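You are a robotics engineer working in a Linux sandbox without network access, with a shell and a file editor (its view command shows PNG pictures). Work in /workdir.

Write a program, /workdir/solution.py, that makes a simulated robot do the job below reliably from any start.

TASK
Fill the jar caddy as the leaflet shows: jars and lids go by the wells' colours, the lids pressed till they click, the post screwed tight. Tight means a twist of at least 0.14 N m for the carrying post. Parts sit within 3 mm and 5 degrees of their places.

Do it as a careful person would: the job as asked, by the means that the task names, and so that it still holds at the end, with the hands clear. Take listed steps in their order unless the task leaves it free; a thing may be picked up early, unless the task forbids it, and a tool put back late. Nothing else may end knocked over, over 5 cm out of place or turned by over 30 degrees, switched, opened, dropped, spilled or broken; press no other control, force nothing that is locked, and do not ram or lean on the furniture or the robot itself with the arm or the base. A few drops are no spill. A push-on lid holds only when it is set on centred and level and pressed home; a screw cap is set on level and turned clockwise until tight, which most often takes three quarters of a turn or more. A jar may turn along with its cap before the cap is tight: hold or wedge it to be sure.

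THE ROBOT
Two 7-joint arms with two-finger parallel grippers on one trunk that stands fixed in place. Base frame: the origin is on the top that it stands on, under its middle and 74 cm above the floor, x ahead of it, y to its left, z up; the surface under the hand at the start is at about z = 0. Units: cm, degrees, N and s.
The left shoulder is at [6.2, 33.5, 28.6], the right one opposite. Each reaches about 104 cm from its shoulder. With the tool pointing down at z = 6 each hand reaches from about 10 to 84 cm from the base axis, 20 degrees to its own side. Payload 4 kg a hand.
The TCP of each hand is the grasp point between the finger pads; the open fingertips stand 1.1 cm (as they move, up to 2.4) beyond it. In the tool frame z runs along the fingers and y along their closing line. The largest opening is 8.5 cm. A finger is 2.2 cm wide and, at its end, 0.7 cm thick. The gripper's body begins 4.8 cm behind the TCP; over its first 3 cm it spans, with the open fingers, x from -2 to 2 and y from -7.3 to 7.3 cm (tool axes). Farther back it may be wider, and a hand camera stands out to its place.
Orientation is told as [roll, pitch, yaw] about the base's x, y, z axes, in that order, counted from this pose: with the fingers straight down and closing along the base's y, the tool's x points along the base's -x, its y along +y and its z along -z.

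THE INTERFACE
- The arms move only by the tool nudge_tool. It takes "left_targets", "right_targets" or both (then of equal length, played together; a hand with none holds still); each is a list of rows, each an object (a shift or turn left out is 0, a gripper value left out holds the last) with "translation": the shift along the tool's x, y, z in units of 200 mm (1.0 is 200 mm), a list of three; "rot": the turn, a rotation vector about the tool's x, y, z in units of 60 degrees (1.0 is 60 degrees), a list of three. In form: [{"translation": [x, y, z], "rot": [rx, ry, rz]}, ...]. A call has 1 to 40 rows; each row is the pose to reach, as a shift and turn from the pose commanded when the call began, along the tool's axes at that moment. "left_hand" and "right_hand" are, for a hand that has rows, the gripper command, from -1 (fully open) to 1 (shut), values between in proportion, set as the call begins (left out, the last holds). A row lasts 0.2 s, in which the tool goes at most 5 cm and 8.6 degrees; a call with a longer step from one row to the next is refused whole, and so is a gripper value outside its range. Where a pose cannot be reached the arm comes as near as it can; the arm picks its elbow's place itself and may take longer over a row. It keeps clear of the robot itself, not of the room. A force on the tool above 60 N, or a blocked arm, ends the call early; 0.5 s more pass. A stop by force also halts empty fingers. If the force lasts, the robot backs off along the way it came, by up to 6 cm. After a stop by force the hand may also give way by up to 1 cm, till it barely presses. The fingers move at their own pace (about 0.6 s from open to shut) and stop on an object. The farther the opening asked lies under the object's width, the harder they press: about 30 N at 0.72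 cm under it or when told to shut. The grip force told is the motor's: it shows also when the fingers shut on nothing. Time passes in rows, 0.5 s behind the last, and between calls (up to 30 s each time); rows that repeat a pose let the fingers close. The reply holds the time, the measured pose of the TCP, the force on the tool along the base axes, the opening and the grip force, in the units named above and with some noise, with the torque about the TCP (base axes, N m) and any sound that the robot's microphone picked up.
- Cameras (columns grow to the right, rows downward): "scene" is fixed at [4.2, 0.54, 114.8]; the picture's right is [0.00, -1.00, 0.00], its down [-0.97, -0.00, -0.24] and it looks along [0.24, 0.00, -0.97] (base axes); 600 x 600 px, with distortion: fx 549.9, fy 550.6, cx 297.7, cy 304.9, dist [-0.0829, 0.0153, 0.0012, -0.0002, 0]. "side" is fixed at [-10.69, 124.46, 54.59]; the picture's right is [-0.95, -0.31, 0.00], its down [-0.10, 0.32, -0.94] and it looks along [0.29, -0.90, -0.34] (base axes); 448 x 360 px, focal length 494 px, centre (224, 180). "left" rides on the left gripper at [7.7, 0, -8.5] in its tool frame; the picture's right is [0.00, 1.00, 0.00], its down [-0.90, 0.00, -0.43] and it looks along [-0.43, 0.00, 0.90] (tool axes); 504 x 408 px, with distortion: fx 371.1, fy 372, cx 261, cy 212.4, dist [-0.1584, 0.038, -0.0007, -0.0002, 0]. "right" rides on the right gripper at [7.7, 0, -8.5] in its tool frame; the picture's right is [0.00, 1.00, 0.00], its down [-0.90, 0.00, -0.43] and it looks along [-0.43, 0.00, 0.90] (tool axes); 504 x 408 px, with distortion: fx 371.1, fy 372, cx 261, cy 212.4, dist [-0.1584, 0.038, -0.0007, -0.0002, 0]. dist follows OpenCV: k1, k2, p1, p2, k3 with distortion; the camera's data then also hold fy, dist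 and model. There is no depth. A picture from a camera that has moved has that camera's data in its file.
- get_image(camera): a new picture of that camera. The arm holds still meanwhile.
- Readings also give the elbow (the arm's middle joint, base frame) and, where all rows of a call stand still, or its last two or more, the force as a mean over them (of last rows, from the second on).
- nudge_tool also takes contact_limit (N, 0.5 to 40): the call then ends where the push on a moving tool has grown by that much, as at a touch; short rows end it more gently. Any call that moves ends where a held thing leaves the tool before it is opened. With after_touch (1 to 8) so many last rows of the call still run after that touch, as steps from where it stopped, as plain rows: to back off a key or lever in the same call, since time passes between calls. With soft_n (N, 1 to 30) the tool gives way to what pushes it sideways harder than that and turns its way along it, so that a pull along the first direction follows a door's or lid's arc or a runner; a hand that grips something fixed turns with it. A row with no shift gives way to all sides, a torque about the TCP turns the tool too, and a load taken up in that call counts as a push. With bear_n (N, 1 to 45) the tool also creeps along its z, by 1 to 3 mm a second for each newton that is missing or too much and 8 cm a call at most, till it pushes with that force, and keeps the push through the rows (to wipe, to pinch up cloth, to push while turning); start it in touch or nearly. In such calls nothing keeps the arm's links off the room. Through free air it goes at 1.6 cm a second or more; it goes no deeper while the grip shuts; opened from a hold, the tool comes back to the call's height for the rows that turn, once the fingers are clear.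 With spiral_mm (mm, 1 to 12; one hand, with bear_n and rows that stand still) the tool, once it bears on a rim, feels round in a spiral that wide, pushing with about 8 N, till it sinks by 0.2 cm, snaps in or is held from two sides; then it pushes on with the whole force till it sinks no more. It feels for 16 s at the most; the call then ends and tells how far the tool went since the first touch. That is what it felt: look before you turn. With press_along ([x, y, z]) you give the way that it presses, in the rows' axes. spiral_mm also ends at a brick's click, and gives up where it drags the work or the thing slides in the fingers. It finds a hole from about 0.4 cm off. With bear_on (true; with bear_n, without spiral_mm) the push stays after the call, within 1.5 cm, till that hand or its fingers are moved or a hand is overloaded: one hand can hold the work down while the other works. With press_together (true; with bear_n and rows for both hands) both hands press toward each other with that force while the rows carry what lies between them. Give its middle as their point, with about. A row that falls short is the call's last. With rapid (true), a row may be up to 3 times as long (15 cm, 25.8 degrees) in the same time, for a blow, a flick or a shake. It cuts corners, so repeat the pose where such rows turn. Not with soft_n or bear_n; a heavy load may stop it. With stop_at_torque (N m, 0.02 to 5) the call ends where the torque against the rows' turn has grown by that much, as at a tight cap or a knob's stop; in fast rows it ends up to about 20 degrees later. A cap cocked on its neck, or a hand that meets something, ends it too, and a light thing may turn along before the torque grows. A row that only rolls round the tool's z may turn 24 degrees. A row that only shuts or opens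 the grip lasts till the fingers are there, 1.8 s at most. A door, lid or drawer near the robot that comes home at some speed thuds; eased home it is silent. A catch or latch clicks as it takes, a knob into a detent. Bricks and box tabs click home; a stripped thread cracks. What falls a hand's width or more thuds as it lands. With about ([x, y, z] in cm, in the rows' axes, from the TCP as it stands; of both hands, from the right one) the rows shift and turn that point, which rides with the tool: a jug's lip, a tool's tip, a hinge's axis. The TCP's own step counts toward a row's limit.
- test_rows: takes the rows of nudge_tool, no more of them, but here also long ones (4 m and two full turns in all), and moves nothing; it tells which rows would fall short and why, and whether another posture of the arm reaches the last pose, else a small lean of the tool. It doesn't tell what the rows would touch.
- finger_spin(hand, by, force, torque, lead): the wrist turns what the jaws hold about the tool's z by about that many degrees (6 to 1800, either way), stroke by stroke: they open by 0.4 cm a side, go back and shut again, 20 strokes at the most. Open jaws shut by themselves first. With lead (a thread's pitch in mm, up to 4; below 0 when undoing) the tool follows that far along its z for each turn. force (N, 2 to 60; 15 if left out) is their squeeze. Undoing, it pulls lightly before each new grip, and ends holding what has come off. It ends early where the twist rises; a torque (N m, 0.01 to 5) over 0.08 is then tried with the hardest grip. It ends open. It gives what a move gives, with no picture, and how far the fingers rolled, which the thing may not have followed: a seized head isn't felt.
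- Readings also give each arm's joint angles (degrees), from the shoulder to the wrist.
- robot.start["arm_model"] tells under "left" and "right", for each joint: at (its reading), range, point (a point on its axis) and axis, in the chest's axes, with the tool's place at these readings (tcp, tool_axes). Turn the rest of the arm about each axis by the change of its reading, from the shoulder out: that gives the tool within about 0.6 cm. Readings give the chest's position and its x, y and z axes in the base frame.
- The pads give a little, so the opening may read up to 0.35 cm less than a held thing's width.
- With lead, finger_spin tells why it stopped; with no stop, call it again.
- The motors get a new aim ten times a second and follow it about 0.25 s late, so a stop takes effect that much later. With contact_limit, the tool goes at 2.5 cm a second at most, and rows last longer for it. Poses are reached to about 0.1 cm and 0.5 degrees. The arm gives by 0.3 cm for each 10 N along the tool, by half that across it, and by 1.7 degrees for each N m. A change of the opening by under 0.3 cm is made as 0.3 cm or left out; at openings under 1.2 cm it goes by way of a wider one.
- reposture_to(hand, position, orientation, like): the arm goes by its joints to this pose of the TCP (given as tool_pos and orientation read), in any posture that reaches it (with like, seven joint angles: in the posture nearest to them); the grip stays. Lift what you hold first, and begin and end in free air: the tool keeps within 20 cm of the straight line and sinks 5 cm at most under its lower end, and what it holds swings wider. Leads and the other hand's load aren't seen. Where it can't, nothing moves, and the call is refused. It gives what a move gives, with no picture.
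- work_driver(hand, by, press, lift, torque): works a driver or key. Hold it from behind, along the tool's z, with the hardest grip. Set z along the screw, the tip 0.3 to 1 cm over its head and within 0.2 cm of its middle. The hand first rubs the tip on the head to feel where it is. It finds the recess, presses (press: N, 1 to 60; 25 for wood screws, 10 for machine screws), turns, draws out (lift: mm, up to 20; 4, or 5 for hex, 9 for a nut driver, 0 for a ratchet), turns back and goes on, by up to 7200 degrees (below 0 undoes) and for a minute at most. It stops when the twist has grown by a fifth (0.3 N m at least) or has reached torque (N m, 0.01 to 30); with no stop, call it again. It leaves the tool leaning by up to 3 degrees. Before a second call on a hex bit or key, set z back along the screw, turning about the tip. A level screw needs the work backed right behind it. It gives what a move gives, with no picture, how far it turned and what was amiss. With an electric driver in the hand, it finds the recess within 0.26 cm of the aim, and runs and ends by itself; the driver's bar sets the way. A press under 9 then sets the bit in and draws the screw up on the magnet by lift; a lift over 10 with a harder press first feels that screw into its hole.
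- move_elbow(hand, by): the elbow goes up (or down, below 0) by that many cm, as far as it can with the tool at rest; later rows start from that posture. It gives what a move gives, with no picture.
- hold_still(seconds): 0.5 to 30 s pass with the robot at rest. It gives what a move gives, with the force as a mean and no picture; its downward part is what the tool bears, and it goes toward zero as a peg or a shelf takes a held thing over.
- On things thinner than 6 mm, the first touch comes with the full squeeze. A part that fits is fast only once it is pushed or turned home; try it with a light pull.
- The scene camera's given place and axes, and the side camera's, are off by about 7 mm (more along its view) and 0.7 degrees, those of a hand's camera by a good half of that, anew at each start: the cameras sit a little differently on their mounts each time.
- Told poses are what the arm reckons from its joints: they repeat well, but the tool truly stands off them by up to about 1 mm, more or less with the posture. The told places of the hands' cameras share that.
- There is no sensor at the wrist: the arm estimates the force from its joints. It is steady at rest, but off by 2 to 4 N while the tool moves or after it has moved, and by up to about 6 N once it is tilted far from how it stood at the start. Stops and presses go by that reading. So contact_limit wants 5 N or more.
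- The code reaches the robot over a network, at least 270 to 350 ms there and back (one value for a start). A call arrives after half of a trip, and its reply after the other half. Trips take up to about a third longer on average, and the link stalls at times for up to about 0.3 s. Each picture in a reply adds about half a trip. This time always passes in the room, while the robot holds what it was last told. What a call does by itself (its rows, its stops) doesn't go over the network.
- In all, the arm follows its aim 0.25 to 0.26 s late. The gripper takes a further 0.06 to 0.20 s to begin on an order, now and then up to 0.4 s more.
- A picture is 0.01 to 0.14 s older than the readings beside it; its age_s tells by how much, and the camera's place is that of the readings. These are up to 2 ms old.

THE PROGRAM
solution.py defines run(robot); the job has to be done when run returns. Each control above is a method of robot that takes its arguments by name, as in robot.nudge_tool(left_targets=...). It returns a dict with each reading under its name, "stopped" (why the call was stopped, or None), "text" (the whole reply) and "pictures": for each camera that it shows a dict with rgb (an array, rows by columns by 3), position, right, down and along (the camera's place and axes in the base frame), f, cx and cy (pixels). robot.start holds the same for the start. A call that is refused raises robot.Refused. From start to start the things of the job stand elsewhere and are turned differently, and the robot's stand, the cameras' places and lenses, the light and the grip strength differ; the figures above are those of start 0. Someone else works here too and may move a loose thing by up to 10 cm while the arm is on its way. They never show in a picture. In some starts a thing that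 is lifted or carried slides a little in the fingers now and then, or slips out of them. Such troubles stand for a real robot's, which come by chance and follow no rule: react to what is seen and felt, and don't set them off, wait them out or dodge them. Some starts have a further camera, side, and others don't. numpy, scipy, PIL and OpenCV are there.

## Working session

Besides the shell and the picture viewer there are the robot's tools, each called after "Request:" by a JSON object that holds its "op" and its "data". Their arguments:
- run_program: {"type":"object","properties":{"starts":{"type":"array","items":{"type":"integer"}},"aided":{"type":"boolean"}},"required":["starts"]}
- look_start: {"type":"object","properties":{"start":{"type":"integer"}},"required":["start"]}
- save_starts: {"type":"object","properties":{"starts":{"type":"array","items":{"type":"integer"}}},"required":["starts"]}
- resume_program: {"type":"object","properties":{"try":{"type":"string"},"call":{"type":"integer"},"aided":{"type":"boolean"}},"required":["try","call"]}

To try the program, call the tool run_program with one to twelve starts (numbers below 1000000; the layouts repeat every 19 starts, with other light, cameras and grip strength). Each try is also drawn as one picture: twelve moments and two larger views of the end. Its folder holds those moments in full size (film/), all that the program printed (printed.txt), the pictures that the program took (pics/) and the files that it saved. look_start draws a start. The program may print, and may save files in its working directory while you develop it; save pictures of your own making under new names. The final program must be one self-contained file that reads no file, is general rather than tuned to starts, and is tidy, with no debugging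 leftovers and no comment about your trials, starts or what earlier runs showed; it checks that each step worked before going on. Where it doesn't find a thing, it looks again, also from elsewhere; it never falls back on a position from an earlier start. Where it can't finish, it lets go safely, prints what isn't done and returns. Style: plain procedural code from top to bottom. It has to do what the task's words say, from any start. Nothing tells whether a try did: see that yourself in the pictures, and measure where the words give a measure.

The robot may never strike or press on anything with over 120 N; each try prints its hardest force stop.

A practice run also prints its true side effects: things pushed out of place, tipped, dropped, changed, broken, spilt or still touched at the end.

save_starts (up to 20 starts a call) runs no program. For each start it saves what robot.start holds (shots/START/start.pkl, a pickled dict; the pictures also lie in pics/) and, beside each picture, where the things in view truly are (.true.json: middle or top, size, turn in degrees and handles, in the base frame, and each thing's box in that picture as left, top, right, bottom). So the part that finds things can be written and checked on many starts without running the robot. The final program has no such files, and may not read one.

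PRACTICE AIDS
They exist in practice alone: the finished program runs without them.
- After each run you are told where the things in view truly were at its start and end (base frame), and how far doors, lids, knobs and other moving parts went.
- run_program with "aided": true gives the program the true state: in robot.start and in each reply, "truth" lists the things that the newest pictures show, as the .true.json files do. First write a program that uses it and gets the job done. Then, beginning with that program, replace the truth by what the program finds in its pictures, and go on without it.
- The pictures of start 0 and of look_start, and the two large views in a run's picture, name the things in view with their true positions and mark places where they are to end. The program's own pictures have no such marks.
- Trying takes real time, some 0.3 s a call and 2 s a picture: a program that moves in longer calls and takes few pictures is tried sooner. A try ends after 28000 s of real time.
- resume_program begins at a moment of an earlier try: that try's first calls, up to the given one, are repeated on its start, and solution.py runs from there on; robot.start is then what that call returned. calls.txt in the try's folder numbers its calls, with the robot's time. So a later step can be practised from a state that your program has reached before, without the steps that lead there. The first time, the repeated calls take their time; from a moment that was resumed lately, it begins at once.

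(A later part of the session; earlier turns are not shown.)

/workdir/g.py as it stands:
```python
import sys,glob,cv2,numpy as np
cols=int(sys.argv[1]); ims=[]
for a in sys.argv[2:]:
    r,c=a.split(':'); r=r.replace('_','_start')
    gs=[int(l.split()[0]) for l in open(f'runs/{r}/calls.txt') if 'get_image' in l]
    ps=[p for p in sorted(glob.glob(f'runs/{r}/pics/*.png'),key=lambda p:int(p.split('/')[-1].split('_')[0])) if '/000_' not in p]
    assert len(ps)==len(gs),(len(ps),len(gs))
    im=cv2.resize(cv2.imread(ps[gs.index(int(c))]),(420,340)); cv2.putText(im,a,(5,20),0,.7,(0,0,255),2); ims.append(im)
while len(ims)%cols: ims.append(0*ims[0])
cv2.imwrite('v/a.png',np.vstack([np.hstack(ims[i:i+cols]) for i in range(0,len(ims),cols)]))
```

Request:
{"op": "run_program", "data": {"starts": [22,23,24,25,26,29], "aided": true}}

```text
start 22: the program ran to its end; ended at 2683 s after 922 calls; force stops 0; side effects: none; picture: runs/041_start22/film.png
truly, at the start (base frame, cm): jar caddy middle [37.0, 3.2, 2.3], turned -99.0 degrees; caper jar middle [40.4, 41.2, 3.8], turned -111.0 degrees; pistachio jar middle [46.1, 33.2, 3.8], turned -91.0 degrees; lemon zest jar middle [25.9, 40.1, 3.8], turned 57.0 degrees; chilli jar middle [37.7, 23.2, 3.8], turned -93.0 degrees; garlic jar middle [12.5, 20.2, 3.0], turned 105.0 degrees; pepper jar middle [47.3, 23.5, 3.8], turned -10.0 degrees; salt jar middle [33.2, 33.2, 3.8], turned 117.0 degrees; cumin jar middle [21.1, 15.6, 2.1], turned 163.0 degrees; teal lid middle [32.7, -40.6, 1.5], turned -138.0 degrees; green lid middle [21.1, -39.1, 1.2], turned 20.0 degrees; yellow lid middle [47.4, -26.1, 1.6], turned -32.0 degrees; red lid middle [19.4, -16.4, 0.8], turned -87.0 degrees; purple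 lid middle [43.5, -17.2, 1.6], turned -75.0 degrees; black lid middle [36.1, -15.4, 1.6], turned -92.0 degrees; blue lid middle [21.2, -30.1, 1.2], turned -60.0 degrees
truly, at the end (base frame, cm): jar caddy middle [37.0, 3.2, 2.3], turned -99.0 degrees; caper jar middle [42.7, 12.1, 4.3], turned -156.0 degrees; pistachio jar middle [41.7, 5.6, 4.3], turned -152.0 degrees; lemon zest jar middle [40.7, -0.7, 4.3], turned 135.0 degrees; chilli jar middle [39.6, -7.0, 4.3], turned -137.0 degrees; garlic jar middle [34.6, 13.4, 4.3], turned 76.0 degrees; pepper jar middle [33.5, 7.0, 4.3], turned 141.0 degrees; salt jar middle [32.5, 0.7, 4.3], turned 42.0 degrees; cumin jar middle [31.5, -5.6, 4.3], turned 94.0 degrees; teal lid middle [42.7, 12.1, 7.1], turned -57.0 degrees; green lid middle [41.7, 5.6, 7.1], turned 85.0 degrees; yellow lid middle [40.7, -0.7, 7.1], turned -79.0 degrees; red lid middle [39.6, -7.0, 7.1], turned -117.0 degrees; purple lid middle [34.6, 13.4, 7.1], turned -31.0 degrees; black lid middle [33.5, 7.0, 7.1], turned 13.0 degrees; blue lid middle [7.9, 4.6, 0.8], turned 62.0 degrees
the orange jar slipped out
the fingers didn't get hold of the black jar
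the black jar slipped out
the blue lid slipped out
there is no way to take the blue lid
there is no way to take the blue lid
there is no way to take the blue lid
there is no way to take the blue lid
there is no way to take the blue lid
there is no way to take the blue lid
there is no way to take the blue lid
there is no way to take the blue lid
there is no way to take the blue lid
there is no way to take the blue lid
there is no way to take the blue lid
there is no way to take the blue lid
the post slipped out
Not done: blue lid

start 23: the program ran to its end; ended at 1705 s after 629 calls; force stops 0; side effects: none; picture: runs/041_start23/film.png
truly, at the start (base frame, cm): jar caddy middle [31.9, 2.5, 2.3], turned -75.0 degrees; caper jar middle [32.3, 38.1, 3.8], turned 95.0 degrees; pistachio jar middle [38.8, 30.9, 3.8], turned -162.0 degrees; lemon zest jar middle [22.9, 43.4, 3.8], turned 79.0 degrees; chilli jar middle [28.0, 21.4, 3.8], turned -83.0 degrees; garlic jar middle [4.1, 23.4, 3.0], turned -16.0 degrees; pepper jar middle [41.0, 23.7, 3.8], turned -90.0 degrees; salt jar middle [30.3, 30.8, 3.8], turned 23.0 degrees; cumin jar middle [18.7, 22.2, 3.8], turned 176.0 degrees; teal lid middle [31.9, -38.2, 1.6], turned 33.0 degrees; green lid middle [17.1, -39.1, 1.4], turned -44.0 degrees; yellow lid middle [40.9, -28.6, 1.6], turned 87.0 degrees; red lid middle [16.6, -22.0, 1.3], turned 11.0 degrees; purple lid middle [42.1, -18.8, 1.6], turned -108.0 degrees; black lid middle [33.3, -21.3, 1.6], turned -6.0 degrees; blue lid middle [22.9, -27.8, 1.6], turned 87.0 degrees
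truly, at the end (base frame, cm): jar caddy middle [31.9, 2.6, 2.3], turned -75.0 degrees; caper jar middle [33.4, 12.9, 4.3], turned -10.0 degrees; pistachio jar middle [35.1, 6.8, 4.3], turned 154.0 degrees; lemon zest jar middle [36.7, 0.4, 4.3], turned -30.0 degrees; chilli jar middle [38.3, -5.7, 4.3], turned 45.0 degrees; garlic jar middle [25.5, 10.8, 4.3], turned 92.0 degrees; pepper jar middle [27.1, 4.7, 4.3], turned -122.0 degrees; salt jar middle [28.8, -1.5, 4.3], turned -70.0 degrees; cumin jar middle [30.4, -7.7, 4.3], turned 101.0 degrees; teal lid middle [33.4, 12.9, 7.1], turned 48.0 degrees; green lid middle [35.1, 6.8, 7.1], turned -61.0 degrees; yellow lid middle [36.7, 0.4, 7.1], turned 102.0 degrees; red lid middle [38.3, -5.7, 7.1], turned 117.0 degrees; purple lid middle [25.5, 10.8, 7.1], turned -61.0 degrees; black lid middle [27.1, 4.7, 7.1], turned 54.0 degrees; blue lid middle [28.8, -1.5, 7.1], turned -149.0 degrees
the red jar slipped out
the fingers didn't get hold of the red jar
the red jar slipped out
the black jar slipped out
there is no free way
the green lid slipped out
the post slipped out
The caddy is filled.

start 24: the program ran to its end; ended at 1513 s after 579 calls; force stops 0; side effects: none; picture: runs/041_start24/film.png
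truly, at the start (base frame, cm): jar caddy middle [34.6, 4.4, 2.3], turned -14.0 degrees; caper jar middle [42.1, 41.7, 3.8], turned -108.0 degrees; pistachio jar middle [49.5, 36.1, 3.8], turned 172.0 degrees; lemon zest jar middle [24.4, 43.5, 3.8], turned -49.0 degrees; chilli jar middle [36.5, 21.8, 3.8], turned -94.0 degrees; garlic jar middle [28.1, 31.0, 3.8], turned -94.0 degrees; pepper jar middle [46.7, 28.1, 3.8], turned 131.0 degrees; salt jar middle [39.4, 34.5, 3.8], turned 174.0 degrees; cumin jar middle [23.6, 22.5, 3.8], turned -71.0 degrees; teal lid middle [34.8, -36.4, 1.6], turned 57.0 degrees; green lid middle [14.7, -27.9, 0.8], turned -35.0 degrees; yellow lid middle [49.0, -29.5, 1.6], turned -22.0 degrees; red lid middle [22.6, -20.4, 1.5], turned -147.0 degrees; purple lid middle [45.7, -15.4, 1.6], turned 56.0 degrees; black lid middle [32.8, -15.7, 1.6], turned -80.0 degrees; blue lid middle [28.0, -27.2, 1.6], turned 90.0 degrees
truly, at the end (base frame, cm): jar caddy middle [34.6, 4.4, 2.3], turned -14.0 degrees; caper jar middle [26.2, 10.7, 4.3], turned -107.0 degrees; pistachio jar middle [32.4, 9.3, 4.3], turned 48.0 degrees; lemon zest jar middle [38.7, 7.7, 4.3], turned 161.0 degrees; chilli jar middle [44.9, 6.1, 4.3], turned -109.0 degrees; garlic jar middle [24.3, 2.8, 4.3], turned -125.0 degrees; pepper jar middle [30.5, 1.3, 4.3], turned 88.0 degrees; salt jar middle [36.7, -0.2, 4.3], turned 113.0 degrees; cumin jar middle [43.0, -1.8, 4.3], turned -72.0 degrees; teal lid middle [26.2, 10.7, 7.1], turned 144.0 degrees; green lid middle [32.4, 9.3, 7.1], turned -155.0 degrees; yellow lid middle [38.7, 7.7, 7.1], turned 16.0 degrees; red lid middle [44.9, 6.1, 7.1], turned -179.0 degrees; purple lid middle [24.3, 2.8,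 7.1], turned 101.0 degrees; black lid middle [30.5, 1.3, 7.1], turned -72.0 degrees; blue lid middle [36.7, -0.2, 7.1], turned 104.0 degrees
the fingers met something on the way to the green jar
the teal jar slipped out
the yellow lid slipped out
the green lid slipped out
the post slipped out
the post slipped out
The caddy is filled.

start 25: the program ran to its end; ended at 1712 s after 663 calls; force stops 0; side effects: none; picture: runs/041_start25/film.png
truly, at the start (base frame, cm): jar caddy middle [42.6, -2.4, 2.3], turned 80.0 degrees; caper jar middle [40.3, 37.8, 3.8], turned -55.0 degrees; pistachio jar middle [44.9, 25.6, 3.8], turned -36.0 degrees; lemon zest jar middle [27.9, 39.9, 3.8], turned 41.0 degrees; chilli jar middle [39.3, 18.5, 3.8], turned 0.0 degrees; garlic jar middle [15.2, 30.3, 3.0], turned -171.0 degrees; pepper jar middle [46.0, 18.7, 3.8], turned -90.0 degrees; salt jar middle [37.7, 29.1, 3.8], turned 5.0 degrees; cumin jar middle [23.4, 19.1, 3.8], turned -17.0 degrees; teal lid middle [35.7, -44.0, 1.6], turned 132.0 degrees; green lid middle [23.3, -42.9, 1.6], turned -165.0 degrees; yellow lid middle [46.0, -32.2, 1.6], turned 90.0 degrees; red lid middle [10.1, -20.1, 0.8], turned -32.0 degrees; purple lid middle [44.5, -25.4, 1.6], turned -179.0 degrees; black lid middle [37.6, -21.4, 1.6], turned 26.0 degrees; blue lid middle [26.2, -29.8, 1.6], turned -159.0 degrees
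truly, at the end (base frame, cm): jar caddy middle [42.6, -2.4, 2.3], turned 80.0 degrees; caper jar middle [36.9, -11.0, 4.3], turned -115.0 degrees; pistachio jar middle [38.1, -4.8, 4.3], turned -80.0 degrees; lemon zest jar middle [39.2, 1.4, 4.3], turned 116.0 degrees; chilli jar middle [40.3, 7.7, 4.3], turned 45.0 degrees; garlic jar middle [45.0, -12.6, 4.3], turned 39.0 degrees; pepper jar middle [46.1, -6.2, 4.3], turned -105.0 degrees; salt jar middle [47.2, 0.0, 4.3], turned -26.0 degrees; cumin jar middle [48.4, 6.4, 4.3], turned -61.0 degrees; teal lid middle [36.9, -11.0, 7.1], turned 178.0 degrees; green lid middle [38.1, -4.8, 7.1], turned 70.0 degrees; yellow lid middle [39.2, 1.4, 7.1], turned 60.0 degrees; red lid middle [40.3, 7.7, 7.1], turned 18.0 degrees; purple lid middle [45.0, -12.6, 7.1], turned -149.0 degrees; black lid middle [46.1, -6.2, 7.1], turned 43.0 degrees; blue lid middle [47.2, 0.0, 7.1], turned -68.0 degrees
the fingers didn't get hold of the red lid
the red lid slipped out
the green lid slipped out
the post slipped out
The caddy is filled.

start 26: the program ran to its end; ended at 8083 s after 2832 calls; force stops 0; side effects: none; picture: runs/041_start26/film.png
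truly, at the start (base frame, cm): jar caddy middle [37.7, 2.8, 2.3], turned -92.0 degrees; caper jar middle [34.7, 40.7, 3.8], turned -14.0 degrees; pistachio jar middle [48.6, 29.6, 3.8], turned -72.0 degrees; lemon zest jar middle [15.4, 41.1, 3.0], turned 157.0 degrees; chilli jar middle [37.0, 23.7, 3.8], turned -90.0 degrees; garlic jar middle [23.8, 33.4, 3.8], turned -122.0 degrees; pepper jar middle [42.7, 23.1, 3.8], turned -85.0 degrees; salt jar middle [37.0, 32.2, 3.8], turned -90.0 degrees; cumin jar middle [27.4, 20.8, 3.8], turned -37.0 degrees; teal lid middle [34.4, -40.3, 1.4], turned 176.0 degrees; green lid middle [19.6, -34.0, 1.3], turned -138.0 degrees; yellow lid middle [47.1, -27.8, 1.6], turned 42.0 degrees; red lid middle [24.2, -13.9, 1.6], turned 70.0 degrees; purple lid middle [39.9, -22.0, 1.6], turned -163.0 degrees; black lid middle [35.9, -14.9, 1.6], turned -85.0 degrees; blue lid middle [20.3, -25.1, 1.3], turned 56.0 degrees
truly, at the end (base frame, cm): jar caddy middle [37.8, 2.8, 2.3], turned -92.0 degrees; caper jar middle [42.3, 12.3, 4.3], turned -42.0 degrees; pistachio jar middle [42.0, 5.8, 4.3], turned -162.0 degrees; lemon zest jar middle [42.0, -0.6, 4.5], turned -170.0 degrees; chilli jar middle [41.6, -6.9, 4.3], turned -60.0 degrees; garlic jar middle [34.1, 12.6, 4.3], turned 133.0 degrees; pepper jar middle [33.8, 6.2, 4.3], turned -100.0 degrees; salt jar middle [33.4, -0.3, 4.4], turned -141.0 degrees; cumin jar middle [33.3, -6.6, 4.3], turned -98.0 degrees; teal lid middle [42.3, 12.3, 7.1], turned -99.0 degrees; green lid middle [42.0, 5.8, 7.1], turned 87.0 degrees; yellow lid middle [42.3, -0.7, 7.3], turned 44.0 degrees; red lid middle [41.6, -6.9, 7.1], turned 85.0 degrees; purple lid middle [34.1,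 12.6, 7.1], turned -102.0 degrees; black lid middle [37.7, 0.2, 4.1], turned -5.0 degrees; blue lid middle [33.2, -0.3, 7.2], turned 74.0 degrees
the fingers didn't get hold of the green jar
the orange lid slipped out
the blue lid slipped out
the black lid slipped out
there is no way to take the black lid
the black lid wasn't found
the post slipped out
the post didn't go in
the post didn't go in
the post didn't go in
the post didn't go in
the post didn't go in
the post didn't go in
the post didn't go in
the post didn't go in
the post didn't go in
the post didn't go in
the post didn't go in
the post didn't go in
the post didn't go in
the post didn't go in
the post didn't go in
the post didn't go in
the post didn't go in
the post didn't go in
the post didn't go in
the post didn't go in
the post didn't go in
the post didn't go in
the post didn't go in
the post didn't go in
the post didn't go in
the post didn't go in
the post didn't go in
the post didn't go in
the post didn't go in
the post didn't go in
the post didn't go in
the post didn't go in
the post didn't go in
the post didn't go in
the post didn't go in
the post didn't go in
the post didn't go in
the post didn't go in
the post didn't go in
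the post didn't go in
the post didn't go in
the post didn't go in
the post didn't go in
the post didn't go in
the post didn't go in
the post didn't go in
the post didn't go in
Not done: yellow jar, blue jar, black lid, post

start 29: the program ran to its end; ended at 1606 s after 591 calls; force stops 0; side effects: none; picture: runs/041_start29/film.png
truly, at the start (base frame, cm): jar caddy middle [35.8, 8.9, 2.3], turned 16.0 degrees; caper jar middle [42.0, 45.0, 3.8], turned -176.0 degrees; pistachio jar middle [47.9, 39.3, 3.8], turned -43.0 degrees; lemon zest jar middle [16.3, 40.3, 2.1], turned -97.0 degrees; chilli jar middle [37.1, 25.5, 3.8], turned 104.0 degrees; garlic jar middle [23.5, 39.4, 3.8], turned 122.0 degrees; pepper jar middle [46.1, 30.9, 3.8], turned 78.0 degrees; salt jar middle [34.9, 37.2, 3.8], turned -102.0 degrees; cumin jar middle [22.3, 31.1, 3.8], turned -160.0 degrees; teal lid middle [36.5, -32.1, 1.6], turned 86.0 degrees; green lid middle [26.4, -34.7, 1.6], turned -131.0 degrees; yellow lid middle [46.1, -24.2, 1.6], turned 86.0 degrees; red lid middle [23.5, -9.9, 1.3], turned 20.0 degrees; purple lid middle [46.9, -12.4, 1.6], turned 28.0 degrees; black lid middle [37.7, -11.6, 1.6], turned -152.0 degrees; blue lid middle [22.6, -24.5, 1.5], turned 100.0 degrees
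truly, at the end (base frame, cm): jar caddy middle [35.8, 8.9, 2.3], turned 16.0 degrees; caper jar middle [25.5, 10.1, 4.3], turned 110.0 degrees; pistachio jar middle [31.6, 11.9, 4.3], turned -87.0 degrees; lemon zest jar middle [37.8, 13.7, 4.3], turned -69.0 degrees; chilli jar middle [43.9, 15.5, 4.3], turned 89.0 degrees; garlic jar middle [27.8, 2.4, 4.3], turned -43.0 degrees; pepper jar middle [34.0, 4.2, 4.3], turned 33.0 degrees; salt jar middle [40.1, 5.9, 4.3], turned 169.0 degrees; cumin jar middle [46.2, 7.8, 4.3], turned 50.0 degrees; teal lid middle [25.5, 10.1, 7.1], turned 176.0 degrees; green lid middle [31.6, 11.9, 7.1], turned -55.0 degrees; yellow lid middle [37.8, 13.7, 7.1], turned -128.0 degrees; red lid middle [43.9, 15.5, 7.1], turned 60.0 degrees; purple lid middle [27.8, 2.4, 7.1], turned 58.0 degrees; black lid middle [34.0, 4.2, 7.1], turned -138.0 degrees; blue lid middle [40.1, 5.9, 7.1], turned 152.0 degrees
the fingers didn't get hold of the yellow jar
the yellow lid slipped out
the post slipped out
The caddy is filled.
```

```bash
cd /workdir && sed -n '/DROP black lid/,/PLAN post/p' runs/041_start26/log.txt | cut -c1-190 | head -40; echo; sed -n '/DROP blue lid/,/PLAN black lid/p' runs/041_start22/log.txt | cut -c1-190 | head -12; grep -n "no free way" -B3 -A3 runs/041_start23/log.txt | cut -c1-330
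```

```text
392 944.9 DROP black lid [36.6  -0.02 12.49] [-0.22 -0.24  0.95]
394 949.5   LOST black lid [36.43 -0.26 13.22]
394 949.5 !! nudge_tool the black lid slipped out None
394 949.5 PRINT the black lid slipped out
402 977.3   caddy 0.93 [ 0.    0.   -0.03]
402 977.3   find [('black lid', None)]
437 1086.6   find [('black lid', array([70.01, 21.74,  1.58]))]
437 1086.6   LOST black lid [70.6  21.74  2.12]
437 1086.6 PRINT there is no way to take the black lid
495 1276.3   find [('black lid', array([28.24, -0.13,  2.3 ]))]
495 1276.3 PLAN black lid left -90 to [23.5   0.53  2.24] [0. 1. 0.] from [28.24 -0.13  2.3 ] [ 1.   -0.01  0.  ] room -0.0/5.4 1.7
499 1318.4   track black lid 0.43 [-0.6  -1.78 -0.07] err [-9.29 -2.93 -2.27] tilt 76/156
499 1318.4   LOST black lid [29.04 -0.14  2.3 ]
510 1360.4   caddy 0.92 [0.   0.01 0.01]
510 1360.4   find [('black lid', None)]
545 1476.5   find [('black lid', array([29.78, -6.01,  1.68]))]
545 1476.5 PLAN black lid right 90 to [23.5  -2.47  2.24] [0. 1. 0.] from [29.78 -6.01  1.68] [-0.99  0.04  0.14] room -0.3/5.4 1.7
548 1511.4   track black lid 0.61 [-1.65  0.01 -0.07] err [-8.77 -7.03 -3.01] tilt 84/156
548 1511.4 PLAN black lid right 90 to [23.5  -3.97  2.24] [0. 1. 0.] from [28.13 -6.    1.61] [ 0.99 -0.04  0.11] room -0.1/5.4 1.9
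551 1535.1   track black lid 0.61 [1.75 2.51 0.23] err [-8.61 -4.46 -2.74] tilt 81/156
551 1535.1 PLAN black lid right -90 to [23.5  -0.97  2.24] [0. 1. 0.] from [29.88 -3.49  1.84] [-0.99  0.03  0.15] room -0.4/5.4 1.8
554 1549.5   track black lid 0.02 [-1.26  0.27  0.24] err [-8.29 -4.24 -2.74] tilt 99/156
554 1549.5   LOST black lid [29.09 -3.46  1.96]
571 1591.3 TRAVEL a pose is out of reach left joints [-30.3  18.9  -2.9  85.7   1.   75.2 166.8] other [-35.2   2.6  -7.8 101.4   0.1  75.9 -52.8] from [43.21  9.31 29.53] to [48.89 -4.82 36
599 1668.0 TRAVEL a pose is out of reach right joints [  30.7   19.1    2.4   85.5   -1.    75.5 -166.7] other [ 36.9   2.7   6.3 101.5  -0.4  75.8  53.3] from [43.21 -9.35 29.52] to [48.89 
609 1701.5   find [('black lid', array([29.73, -0.93,  2.3 ]))]
609 1701.5 PLAN black lid left -90 to [23.5   0.53  2.24] [0. 1. 0.] from [29.73 -0.93  2.3 ] [-1.    0.08  0.  ] room -0.0/5.4 1.7
613 1746.0   track black lid 0.04 [-1.49  0.22  0.  ] err [-8.67 -1.87 -2.4 ] tilt 90/156
613 1746.0   LOST black lid [28.94 -0.87  2.3 ]
613 1746.0 PLAN purple lid left 12 final from [ 39.97 -21.93   0.8 ] [0. 0. 1.] room 1.1/6.7 1.5
616 1751.8   track purple lid 0.86 [ 0.11 -0.08  0.  ] err [0.08 0.09 0.  ] tilt 0/0
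620 1759.7   carry from [ 39.88 -21.93   3.54]
623 1764.9   held z 12.6 [-0.03  0.    0.03] 0.1 w 4.55 err [0.05 0.1  0.07] tilt 0/0
623 1764.9   caddy 0.71 [-0.01  0.   -0.11]
625 1771.8   feel 0.07 True [0.6, 1.5, -0.7]
629 1780.2   feel 0.07 True [0.4, 2.2, -0.6]
630 1782.6    nudge_tool {'bear_n': 45} snap None [34.04, 12.59, 10.24] [-6.0, 6.9, 44.4]  
641 1818.0   caddy 0.91 [0.   0.02 0.03]
641 1818.0   inspected
648 1855.2   caddy 0.90 [ 0.01 -0.04  0.06]

384 930.3 DROP blue lid [26.99 -3.01 12.51] [-0.14 -0.24  0.96]
386 934.5   LOST blue lid [26.85 -3.2  13.28]
386 934.5 !! nudge_tool the blue lid slipped out None
386 934.5 PRINT the blue lid slipped out
394 954.6   caddy 0.95 [0.01 0.02 0.  ]
394 954.6   find [('blue lid', array([7.97, 4.58, 1.6 ]))]
394 954.6   LOST blue lid [7.97 4.58 0.8 ]
394 954.6 PRINT there is no way to take the blue lid
429 1052.0   find [('blue lid', array([7.97, 4.55, 1.6 ]))]
429 1052.0   LOST blue lid [7.97 4.55 0.8 ]
429 1052.0 PRINT there is no way to take the blue lid
487 1229.3   find [('blue lid', array([7.96, 4.53, 1.6 ]))]
85-251 675.5   caddy 0.90 [-0.02 -0.04  0.01]
86-253 684.5   feel -0.13 True [1.1, -0.5, 1.1]
87-255 688.2 PLAN purple jar left -35 final from [ 4.12 23.34  0.  ] [0. 0. 1.] room 1.5/6.4 0.6
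88:256 690.6 TRAVEL there is no free way left joints [-51.5  17.   -2.1 114.7   0.6  48.9  -8.4] other [-31.1   2.6 -12.5 101.5   0.7  76.  -53.9] from [27.05  4.47 17.  ] to [-2.4  16.88 17.  ] [-126.3    22.94    0.    119.66    5.4    72.14    5.72] w 6.44
89:256 690.6 PRINT there is no free way
90-256 690.6 PLAN purple jar left -35 final from [ 4.12 23.34  0.  ] [0. 0. 1.] room 1.1/6.4 0.6
91-259 695.0   track purple jar 0.84 [-0.06 -0.02  0.  ] err [-0.04 -0.08  0.  ] tilt 0/0
92-263 703.2   carry from [ 4.48 22.77  4.81]
```

```bash
cd /workdir && export OMP_NUM_THREADS=1 && sed -n 394,403p runs/041_start26/calls.txt | tr '\n' ';'; sed -n 386,395p runs/041_start22/calls.txt | tr '\n' ';'; python g.py 3 $(awk '$1>394 && $1<403 && /get_image/{print "041_26:"$1}' runs/041_start26/calls.txt) $(awk '$1>386 && $1<395 && /get_image/{print "041_22:"$1}' runs/041_start22/calls.txt)
```

```text
394 949.5 s nudge_tool;395 951.1 s nudge_tool;396 953.3 s nudge_tool;397 959.4 s reposture_to;398 959.7 s get_image;399 970.8 s reposture_to;400 971.1 s get_image;401 977.3 s reposture_to;402 977.6 s get_image;403 1007.1 s reposture_to;386 934.5 s nudge_tool;387 936.1 s nudge_tool;388 938.3 s nudge_tool;389 944.3 s reposture_to;390 944.6 s get_image;391 950.6 s reposture_to;392 950.9 s get_image;393 954.6 s reposture_to;394 954.9 s get_image;395 973.0 s reposture_to;
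```

View /workdir/v/a.png

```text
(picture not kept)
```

```bash
cd /workdir && grep -n "^def " src/b_vision.py | tr '\n' ' ' | sed 's/def //g'; echo; sed -n '/^def solid_distance/,/^def is_hidden/p' src/b_vision.py | head -30; sed -n '/^def resting_poses/,$p' src/b_vision.py | head -5
```

```text
3:camera_pose(picture, mount=None): 10:project(picture, points, mount=None): 22:paint_over(mask, picture, points): 29:prepare_picture(raw, hand, opening): 37:open_view(picture, part=None, point=None): 57:find_white(pictures): 73:ramp(values, low, high): 77:make_map(picture, paint): 114:paint_map(picture, paint): 123:look_up(image, pixels): 129:climb(score, guesses, step, rounds=7, count=300): 141:find_edges(picture, mask, outline, reach): 173:soften(errors, scale): 180:find_flat(pictures, paint, inner, outer, low, high): 199:border_pairs(half, height, offsets): 208:ring_outline(pose): 215:ring_likeness(pictures, pose, radii): 228:fit_caddy(pictures, reaches, calibrate=False): 250:find_caddy(pictures): 267:find_furniture(pictures): 288:paint_of(part, paint): 293:outline_table(kind): 303:outline_points(kind, away, level, step=1): 320:face_points(kind): 336:part_scores(part, views, feet, axes): 362:ground_gap(kind, feet, axes): 367:unrest(kind, feet, axes): 373:match_score(part, views, feet, axes): 378:match_part(part, views, marks, axes, step): 391:part_outline(part, foot, axis, eye): 409:fit_part(part, views, foot, axis, freedom): 440:grain(picture, point): 445:views_of(part, pictures, point): 452:strayed(points): 457:colour_spots(part, pictures, anywhere): 483:wrong_way_round(views, foot, axis): 500:judge_pose(part, views, foot, axis, freedom=np.eye(6), resting=True): 509:pose_at(part, views, spot, spread=1.): 531:lying_pose(kind, foot, axis): 543:is_propped(part, foot, axis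): 553:settle(part, views, sure, foot, axis): 577:track_part(part, pictures): 590:top_of(part, pictures): 599:share_in_view(part, picture): 604:detect_part(part, pictures, spread): 619:find_parts(pictures, least): 632:sort_colours(parts, pictures): 641:solid_distance(part, points): 648:corner_distance(*gaps): 653:list_parts(): 
def solid_distance(part, points):
    along = (points - part['foot']) @ part['axis']
    across = np.sqrt(np.maximum(dot(points - part['foot'], points - part['foot']) - along ** 2, 0))
    return np.min([corner_distance(abs(along - (low + high) / 2) - (high - low) / 2, across - radius)
                   for low, high, radius in SHAPES[part['kind']]['solids']], axis=0)


def corner_distance(*gaps):
    """The distance from a body, given how far a point lies beyond each of its faces."""
    return np.sqrt(sum(np.maximum(gap, 0) ** 2 for gap in gaps)) + np.minimum(np.max(gaps, axis=0), 0)


def list_parts():
    PARTS.clear()
    for kind, colour in [(kind, colour) for kind in ('jar', 'lid') for colour in COLOURS] + [('post', 'wood')]:
        name = 'post' if kind == 'post' else f'{colour} {kind}'
        PARTS[name] = dict(name=name, kind=kind, colour=colour, foot=None, axis=None, placed=False,
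                           fast=False, askew=False, last=None, searches=0)
```

```bash
cd /workdir; for r in 021 022 023 024 025 033; do for d in runs/${r}_*; do t=$(grep -v "caddy is filled" $d/printed.txt | grep -v "^ \|Traceback" | sed 's/the fingers didn.t get hold of the /miss /; s/ slipped out/ SLIP/' | tr '\n' ';' | cut -c1-150); [ -n "$t" ] && echo "${d#runs/}: $t"; done; done; sed -n '/^def colour_spots/,/^def sort_colours/p' src/b_vision.py
```

```text
021_start42: there is no free way;
021_start43: miss yellow lid;
021_start44: the orange jar SLIP;miss black lid;
021_start45: the blue jar SLIP;the green lid SLIP;the post SLIP;
021_start46: the blue jar SLIP;the post SLIP;the post SLIP;
022_start47: miss orange jar;
022_start49: the orange lid SLIP;
022_start50: miss red jar;
022_start51: miss blue jar;
022_start53: miss purple jar;
023_start59: the black jar SLIP;the post SLIP;
023_start67: the green lid SLIP;
024_start1003: miss black lid;the post SLIP;
024_start277781: the fingers met something on the way to the green jar;
024_start51977: miss green jar;
024_start640215: miss blue jar;
024_start999001: the yellow jar can't be put there as it is held;
025_start20417: miss orange lid;the post SLIP;there is no way to take the post;the caddy wasn't found again;the caddy wasn't found again;the caddy wasn't found again;
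025_start48120: miss black jar;
025_start60: miss yellow jar;the orange jar SLIP;the post SLIP;
025_start61: miss teal jar;there is no free way;
025_start62: the yellow lid SLIP;miss orange lid;
025_start64: the yellow jar SLIP;the yellow jar SLIP;the green jar SLIP;
025_start65: miss orange jar;need at least one array to concatenate;ValueError: need at least one array to concatenate;;During handling of the above exception, ano
025_start71108: the black jar SLIP;
025_start91234: the red jar can't be put there as it is held;
033_start69: miss yellow lid;
033_start70: miss red jar;
033_start74: the purple jar SLIP;
033_start76: miss yellow jar;the purple jar SLIP;
def colour_spots(part, pictures, anywhere):
    """The places over the table at which the pictures agree best on a crisp patch of the part's colour."""
    across = layout_middle() + (np.arange(-90, 91) if anywhere else np.arange(-61, 62))
    spots = np.meshgrid(np.arange(-6, 72), across, SHAPES[part['kind']]['heights'])
    spots = np.stack(spots, -1).reshape(-1, 3)
    spots = spots[spots[:, 2] > ground_height(spots) + .5]
    sheet = [up * LEAFLET_SLOPE + [0, across, 0] for up in (2, 10, 20, 30) for across in range(-21, 22, 6)]
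    total, count = np.zeros(len(spots)), np.zeros(len(spots))
    for picture in pictures:
        mask = open_view(picture, part)
        paint_over(mask, picture, from_flat(ROOM['leaflet'], sheet))
        if not anywhere:
            paint_over(mask, picture, from_flat(ROOM['caddy'], box_points((-13.5, -7.7, 0), (13.5, 7.7, CADDY_TOP), 5)))
        image, width = paint_map(picture, part['colour']) * mask, 500 / picture['eye'][2]
        patch = cv2.blur(image, (int(3 * width),) * 2) - .7 * cv2.blur(image, (int(7 * width),) * 2)
        patch *= cv2.blur(abs(paint_map(picture, 'edges')) * mask, (int(4 * width),) * 2) ** 2
        pixels = project(picture, spots)
        total += look_up(np.maximum(patch, 0) ** (1 / 3) * mask, pixels)
        count += look_up(mask, pixels)
    merit, chosen = total / (count + 1) / (1 + .02 * spots[:, 2] + .7 * strayed(spots)), []
    while len(chosen) < 10 and merit.max() > .04:
        chosen.append(spots[merit.argmax()])
        merit[np.linalg.norm(spots[:, :2] - chosen[-1][:2], axis=1) < 2.5] = 0
    return chosen


def wrong_way_round(views, foot, axis):
    """Whether a lid shows its hollow, which is darker than the rim, where its top should be, or the reverse."""
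    radii = np.array([1.2, 1.4, 1.55, 1.7, 1.8, 1.95, 2.05])
    rings = (circle(24) @ frame_about(axis).T)[:, None] * radii[:, None]
    vote = 0
    for picture, mask in views:
        sight = camera_pose(picture)[0] - foot - LID_HEIGHT / 2 * axis
        facing = unit(sight) @ axis
        pixels = project(picture, foot + LID_HEIGHT * (facing > 0) * axis + rings)
        shades = look_up(paint_map(picture, 'shade'), pixels)[look_up(mask, pixels).min(1) > 0]
        if len(shades) > 7 and abs(facing) > .25:
            hollow = np.median(shades[:, :5].max(1) - shades[:, 5:].min(1))
            limit = .2 + 4 / np.linalg.norm(sight)
            vote += np.clip(hollow - limit, -.3, .3) * facing / np.linalg.norm(sight)
    return vote > 0


def judge_pose(part, views, foot, axis, freedom=np.eye(6), resting=True):
    """Fits a guessed pose to the edges. Gives how sure the result is (1 for a plain sight), the foot and the axis."""
    agreed, foot, axis = fit_part(part, views, foot, axis, freedom)
    if resting and part['kind'] == 'lid' and wrong_way_round(views, foot, axis):
        agreed, foot, axis = fit_part(part, views, foot + LID_HEIGHT * axis, -axis, freedom)
    sure = agreed * np.sqrt(part_scores(part, views, foot[None], axis[None])[0, 0])
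    return (sure - resting * unrest(part['kind'], foot, axis)) / SHAPES[part['kind']]['plain'], foot, axis


def pose_at(part, views, spot, spread=1.):
    """Tries a part standing, lying and leaning near a spot. Gives the best sureness, foot and axis."""
    leaning = [np.cos(slant) * UP + np.sin(slant) * circle(12) for slant in (.35, .7, 1.1)]
    families = [(UP[None], 300, (0, 0, 0)), (circle(36), 900, (.15, .15, .04)),
                (np.vstack(leaning), 600, (.15, .15, .1))]
    mark, best = SHAPES[part['kind']]['mark'], (0, None, None)
    for rank, (axes, count, turn) in enumerate(families):
        axes = np.resize(axes, (int(count * spread ** 3), 3))
        marks = spot + np.random.default_rng(0).normal(size=axes.shape) * [spread, spread, .7]
        marks[:, 2] -= ground_gap(part['kind'], marks - mark * axes, axes) * (np.arange(len(axes)) % 5 > 0)
        score, foot, axis = match_part(part, views, marks, axes, np.r_[.6, .6, .4, turn])
        if score < .25:
            continue
        poses = [(foot, axis), (foot + 2 * mark * axis, -axis)]
        for pose in poses[:2 if part['kind'] == 'jar' else 1]:
            sure, foot, axis = judge_pose(part, views, *pose)
            best = max(best, (sure - .03 * rank, foot, axis), key=lambda match: match[0])
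        if best[0] > .9:
            break
    return best


def lying_pose(kind, foot, axis):
    """The pose in which a part that lies this way rests on the ground, across a mat's edge if need be."""
    stations, radii = np.array([(station, radius) for low, high, radius in SHAPES[kind]['solids']
                                for station in np.linspace(low + .2, high - .3, 14)]).T
    level = unit(axis * [1, 1, 0])
    heights = ground_height(foot + stations[:, None] * level) + radii
    slopes = np.arange(-.4, .4, .005)[:, None]
    feet = (heights - slopes * stations).max(1)
    best = (feet + slopes[:, 0] * stations[-1] / 2).argmin()
    return np.r_[foot[:2], feet[best]], unit(level + slopes[best] * UP)


def is_propped(part, foot, axis):
    """Whether the ground or another part holds up the high side of a part that leans."""
    points = rim_points(part['kind'], foot, axis, 24)
    gaps = points[:, 2] - ground_height(points)
    gaps = np.min([gaps - gaps.min()] + [solid_distance(other, points) for other in PARTS.values()
                                         if other is not part and other['foot'] is not None], axis=0)
    aside = (points - points.mean(0))[:, :2]
    return (gaps[aside @ aside[points[:, 2].argmin()] < 0] < .4).any()


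def settle(part, views, sure, foot, axis):
    """Takes a part to stand or lie on the ground if that fits the views as well as the pose found."""
    tilt, kind = angle_between(axis, UP), part['kind']
    mark = foot + SHAPES[kind]['mark'] * axis
    if abs(tilt - 90) > 65:
        flat = np.sign(axis[2]) * UP
        base = mark - SHAPES[kind]['mark'] * flat
        rises = ground_height(mark + circle(8)) - rim_points(kind, base, flat)[:, 2].min()
        base = base + rises[abs(rises).argmin()] * UP
    elif abs(tilt - 90) < 20:
        base, flat = lying_pose(kind, foot, axis)
    else:
        return sure, foot, axis
    rise = (base + SHAPES[kind]['mark'] * flat - mark)[2]
    if abs(rise) > (1.5 if len(views) == 1 else .7):
        return sure, foot, axis
    if len(views) == 1:
        ray = mark - camera_pose(views[0][0])[0]
        base = base + rise * (ray / ray[2] - UP)
    match = judge_pose(part, views, base, flat, SLIDING)
    leeway = .03 if angle_between(axis, flat) > 6 and is_propped(part, foot, axis) else .3
    return match if match[0] > sure - leeway else (sure, foot, axis)


def track_part(part, pictures):
    """Measures a part's pose anew, starting from where it was. Gives the sureness, the foot and the axis."""
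    views = views_of(part, pictures, mark_of(part))
    if not views:
        return 0, None, None
    match = judge_pose(part, views, part['foot'], part['axis'], .3 * SLIDING)
    if match[0] < .7:
        other = pose_at(part, views, mark_of(part), 1.2)
        if other[0] > max(match[0] + .15, .3):
            return settle(part, views, *other)
    return match


def top_of(part, pictures):
    """Where the top of a jar in its well, or of the lid on it, is seen; the jar may have been knocked askew."""
    views, base = views_of(part, pictures, mark_of(part)), np.r_[part['foot'][:2], SEATS['jar']]
    axes = [UP, *unit(UP + .17 * circle(6))]
    matches = [judge_pose(part, views, base + (part['foot'] - base)[2] * axis, axis, resting=False) for axis in axes]
    _, foot, axis = max(matches, key=lambda match: match[0] + .1 * (match is matches[0]))
    return foot + SHAPES[part['kind']]['solids'][0][1] * axis


def share_in_view(part, picture):
    points = rim_points(part['kind'], part['foot'], part['axis'])
    return look_up(open_view(picture, part, mark_of(part)), project(picture, points)).mean()


def detect_part(part, pictures, spread):
    """The most likely pose of a part in the pictures. Gives the sureness, the foot and the axis."""
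    if part['kind'] == 'post' and part['last'] is not None:   # on the stud, its knob doesn't stand out by its colour
        foot = seat_of(part) - .3 * UP
        match = judge_pose(part, views_of(part, pictures, foot + POST_LENGTH * UP), foot, UP)
        if match[0] > .56:
            return match
    best = (0, None, None)
    for spot in colour_spots(part, pictures, anywhere=spread > 1 and part['searches'] > 0):
        if best[0] < .8:
            sure, foot, axis = pose_at(part, views_of(part, pictures, spot), spot, spread)
            best = max(best, (sure - .15 * strayed(spot), foot, axis), key=lambda match: match[0])
    return best


def find_parts(pictures, least):
    """Looks in the pictures for all parts whose place isn't known; the plain ones claim their places first."""
    for needed, spread in ((.7, 1), (least, 1.8)):
        for part in sorted(PARTS.values(), key=lambda part: ('lid', 'post', 'jar').index(part['kind'])):
            if part['foot'] is None:
                sure, foot, axis = detect_part(part, pictures, spread)
                if sure > needed:
                    _, part['foot'], part['axis'] = settle(part, views_of(part, pictures, foot), sure, foot, axis)
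    for kind in ('jar', 'lid'):
        sort_colours([part for part in PARTS.values() if part['kind'] == kind and part['foot'] is not None
                      and not part['placed']], pictures)


def sort_colours(parts, pictures):
```

```bash
cd /workdir && cat rp.py | head -30; sed -n '/^def open_view/,/^def find_white/p;/^def part_scores/,/^def part_outline/p;/^def views_of/,/^def colour_spots/p' src/b_vision.py
```

```text
import os
os.environ['OMP_NUM_THREADS']='1'; os.environ['OPENBLAS_NUM_THREADS']='1'
import pickle, copy, glob, numpy as np, cv2, time, sys
from PIL import Image
import clean as C
from mont import montage
np.set_printoptions(precision=2,suppress=True,linewidth=200)
JAR=dict(zip(C.COLOURS,['chilli','lemon zest','pistachio','caper','cumin','salt','pepper','garlic']))
def tname(p): return JAR[p['colour']]+' jar' if p['kind']=='jar' else p['name']
_c={}
def pics(run):
    if run not in _c: _c[run]={p['call']:p for p in pickle.load(open(f'runs/{run}/pics.pkl','rb'))}
    return _c[run]
def picture(run,call):
    d=pics(run)[call]
    files=sorted((f for f in glob.glob(f'runs/{run}/pics/*.png') if '/000_' not in f),key=lambda f:int(f.split('/')[-1].split('_')[0]))
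    rgb=np.array(Image.open(files[list(pics(run)).index(call)]).convert('RGB'))
    return C.prepare_picture(dict(d['raw'],rgb=rgb),d['hand'],d['opening'])
def state(run,call):
    d=pics(run)[call]
    P,held=copy.deepcopy((d['PARTS'],d['held']))
    C.PARTS.clear(); C.PARTS.update(P); C.ROOM.clear(); C.ROOM.update(copy.deepcopy(d['ROOM']))
    if held: held['part']=C.PARTS[held['part']['name']]
    h=d['hand']; p,a=d['pose']
    C.STATE.update(mount=copy.deepcopy(d['mount']),white=d['white'],held=held,shunned=[],moved=[],parked=set(),
        readings={h+'_tool_pos':p,h+'_orientation':C.Rotation.from_matrix(a@C.TOOL_DOWN).as_euler('xyz',degrees=True),h+'_grip_width':d['opening']})
    return picture(run,call),d
def terr(d,part,foot,axis):
    t=d['truth'].get(tname(part))
    if not t or foot is None: return None
def open_view(picture, part=None, point=None):
    """Mask of the pixels that show neither the robot nor another part in front of point."""
    mask = np.ones(picture['rgb'].shape[:2], np.uint8)
    eye = picture['eye']
    tool = picture['axes'] @ np.array([[0, 1, 0], np.cross(CAMERA_ALONG, [0, 1, 0]), CAMERA_ALONG])
    for piece in finger_pieces(picture['opening']):
        paint_over(mask, picture, picture['eye'] + (piece - CAMERA_AT) @ tool.T)
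    columns = [(shoulder[:2], 5, 32) for shoulder in SHOULDERS.values()] + [((2, 0), 6, 12), ((0, 0), 4, 40)]
    bodies = [np.concatenate([radius * circle(12) + [x, y, z] for z in np.linspace(0, height, 9)])
              for (x, y), radius, height in columns]
    for other in PARTS.values():
        if other is not part and other['foot'] is not None:
            alike = part is not None and other['colour'] == part['colour'] and part['foot'] is None
            if alike or point is None or np.linalg.norm(mark_of(other) - eye) < np.linalg.norm(point - eye):
                bodies += list(rim_points(other['kind'], other['foot'], other['axis']).reshape(-1, 24, 3))
    for body in bodies:
        paint_over(mask, picture, body)
    return cv2.erode(mask, np.ones((5, 5), np.uint8), borderValue=0)


def find_white(pictures):
def part_scores(part, views, feet, axes):
    """For poses of a part: how well the views show its colours there, and how well its outline."""
    local, normals, areas, paints = face_points(part['kind'])
    totals, shown = 0, .15
    for picture, mask in views:
        eye = camera_pose(picture)[0]
        frames = np.swapaxes(frame_about(axes, eye - feet), 1, 2)
        away, _, level = dot(frames, (eye - feet)[:, None]).T
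        weights = areas * np.maximum(dot(normals, unit(np.c_[away, 0 * away, level][:, None] - local)), 0)
        pixels = project(picture, feet[:, None] + local @ frames)
        seen = weights * look_up(mask, pixels)
        likeness = np.zeros(seen.shape)
        for paint in set(paints):
            likeness[:, paints == paint] = look_up(paint_map(picture, paint_of(part, paint)),
                                                   pixels[:, paints == paint])
        points, tangents, _, shows = outline_points(part['kind'], away, level, 3)
        pixels, ahead = (project(picture, feet[:, None] + p @ frames) for p in (points, points + .01 * tangents))
        shows = shows * look_up(mask, pixels)
        crisp = -(look_up(paint_map(picture, 'edges'), pixels) * (unit(ahead - pixels) @ [1, -1j]) ** 2).real
        weight = (seen.sum(1) / (weights.sum(1) + 1e-9)) ** 2 * np.minimum(40 / np.hypot(away, level), 1)
        totals += weight * np.array([dot(seen, likeness) / (seen.sum(1) + 1e-9),
                                     dot(shows, crisp) / (shows.sum(1) + 1)])
        shown += weight
    return np.maximum(totals / shown, 0) if views else np.zeros((2, len(feet)))


def ground_gap(kind, feet, axes):
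    points = rim_points(kind, feet, axes, 8)
    return (points[..., 2] - ground_height(points)).min(-1)


def unrest(kind, feet, axes):
    """A penalty for poses that sink into what is under them or float above it."""
    gap = ground_gap(kind, feet, axes)
    return .12 * np.maximum(-gap - .15, 0) + .09 * np.clip(gap - .3, 0, 3)


def match_score(part, views, feet, axes):
    colour, outline = part_scores(part, views, feet, axes)
    return np.sqrt(colour) * (.3 + outline)


def match_part(part, views, marks, axes, step):
    """The best pose of a part near the guessed ones, by its colours. Gives the score, the foot and the axis."""
    mark = SHAPES[part['kind']]['mark']

    def score(rows):
        axes = unit(rows[:, 3:])
        feet = rows[:, :3] - mark * axes
        return match_score(part, views, feet, axes) - unrest(part['kind'], feet, axes)

    row, best = climb(score, np.c_[marks, axes], step, rounds=6, count=120)
    return best, row[:3] - mark * unit(row[3:]), unit(row[3:])


def part_outline(part, foot, axis, eye):
def views_of(part, pictures, point):
    """The pictures that have the point in their field, each with its mask."""
    inside = [picture for picture in pictures
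              if (abs(project(picture, point) - picture['lens'][:2, 2]) < picture['lens'][:2, 2] + 20).all()]
    return [(picture, open_view(picture, part, point)) for picture in inside]


def strayed(points):
    """Whether points lie where a part only gets by accident: on the caddy or far out to the side."""
    return (inside_by(ROOM['caddy'], CADDY_HALF, points) > 0) | (abs(points[..., 1] - layout_middle()) > 61)


def colour_spots(part, pictures, anywhere):
```

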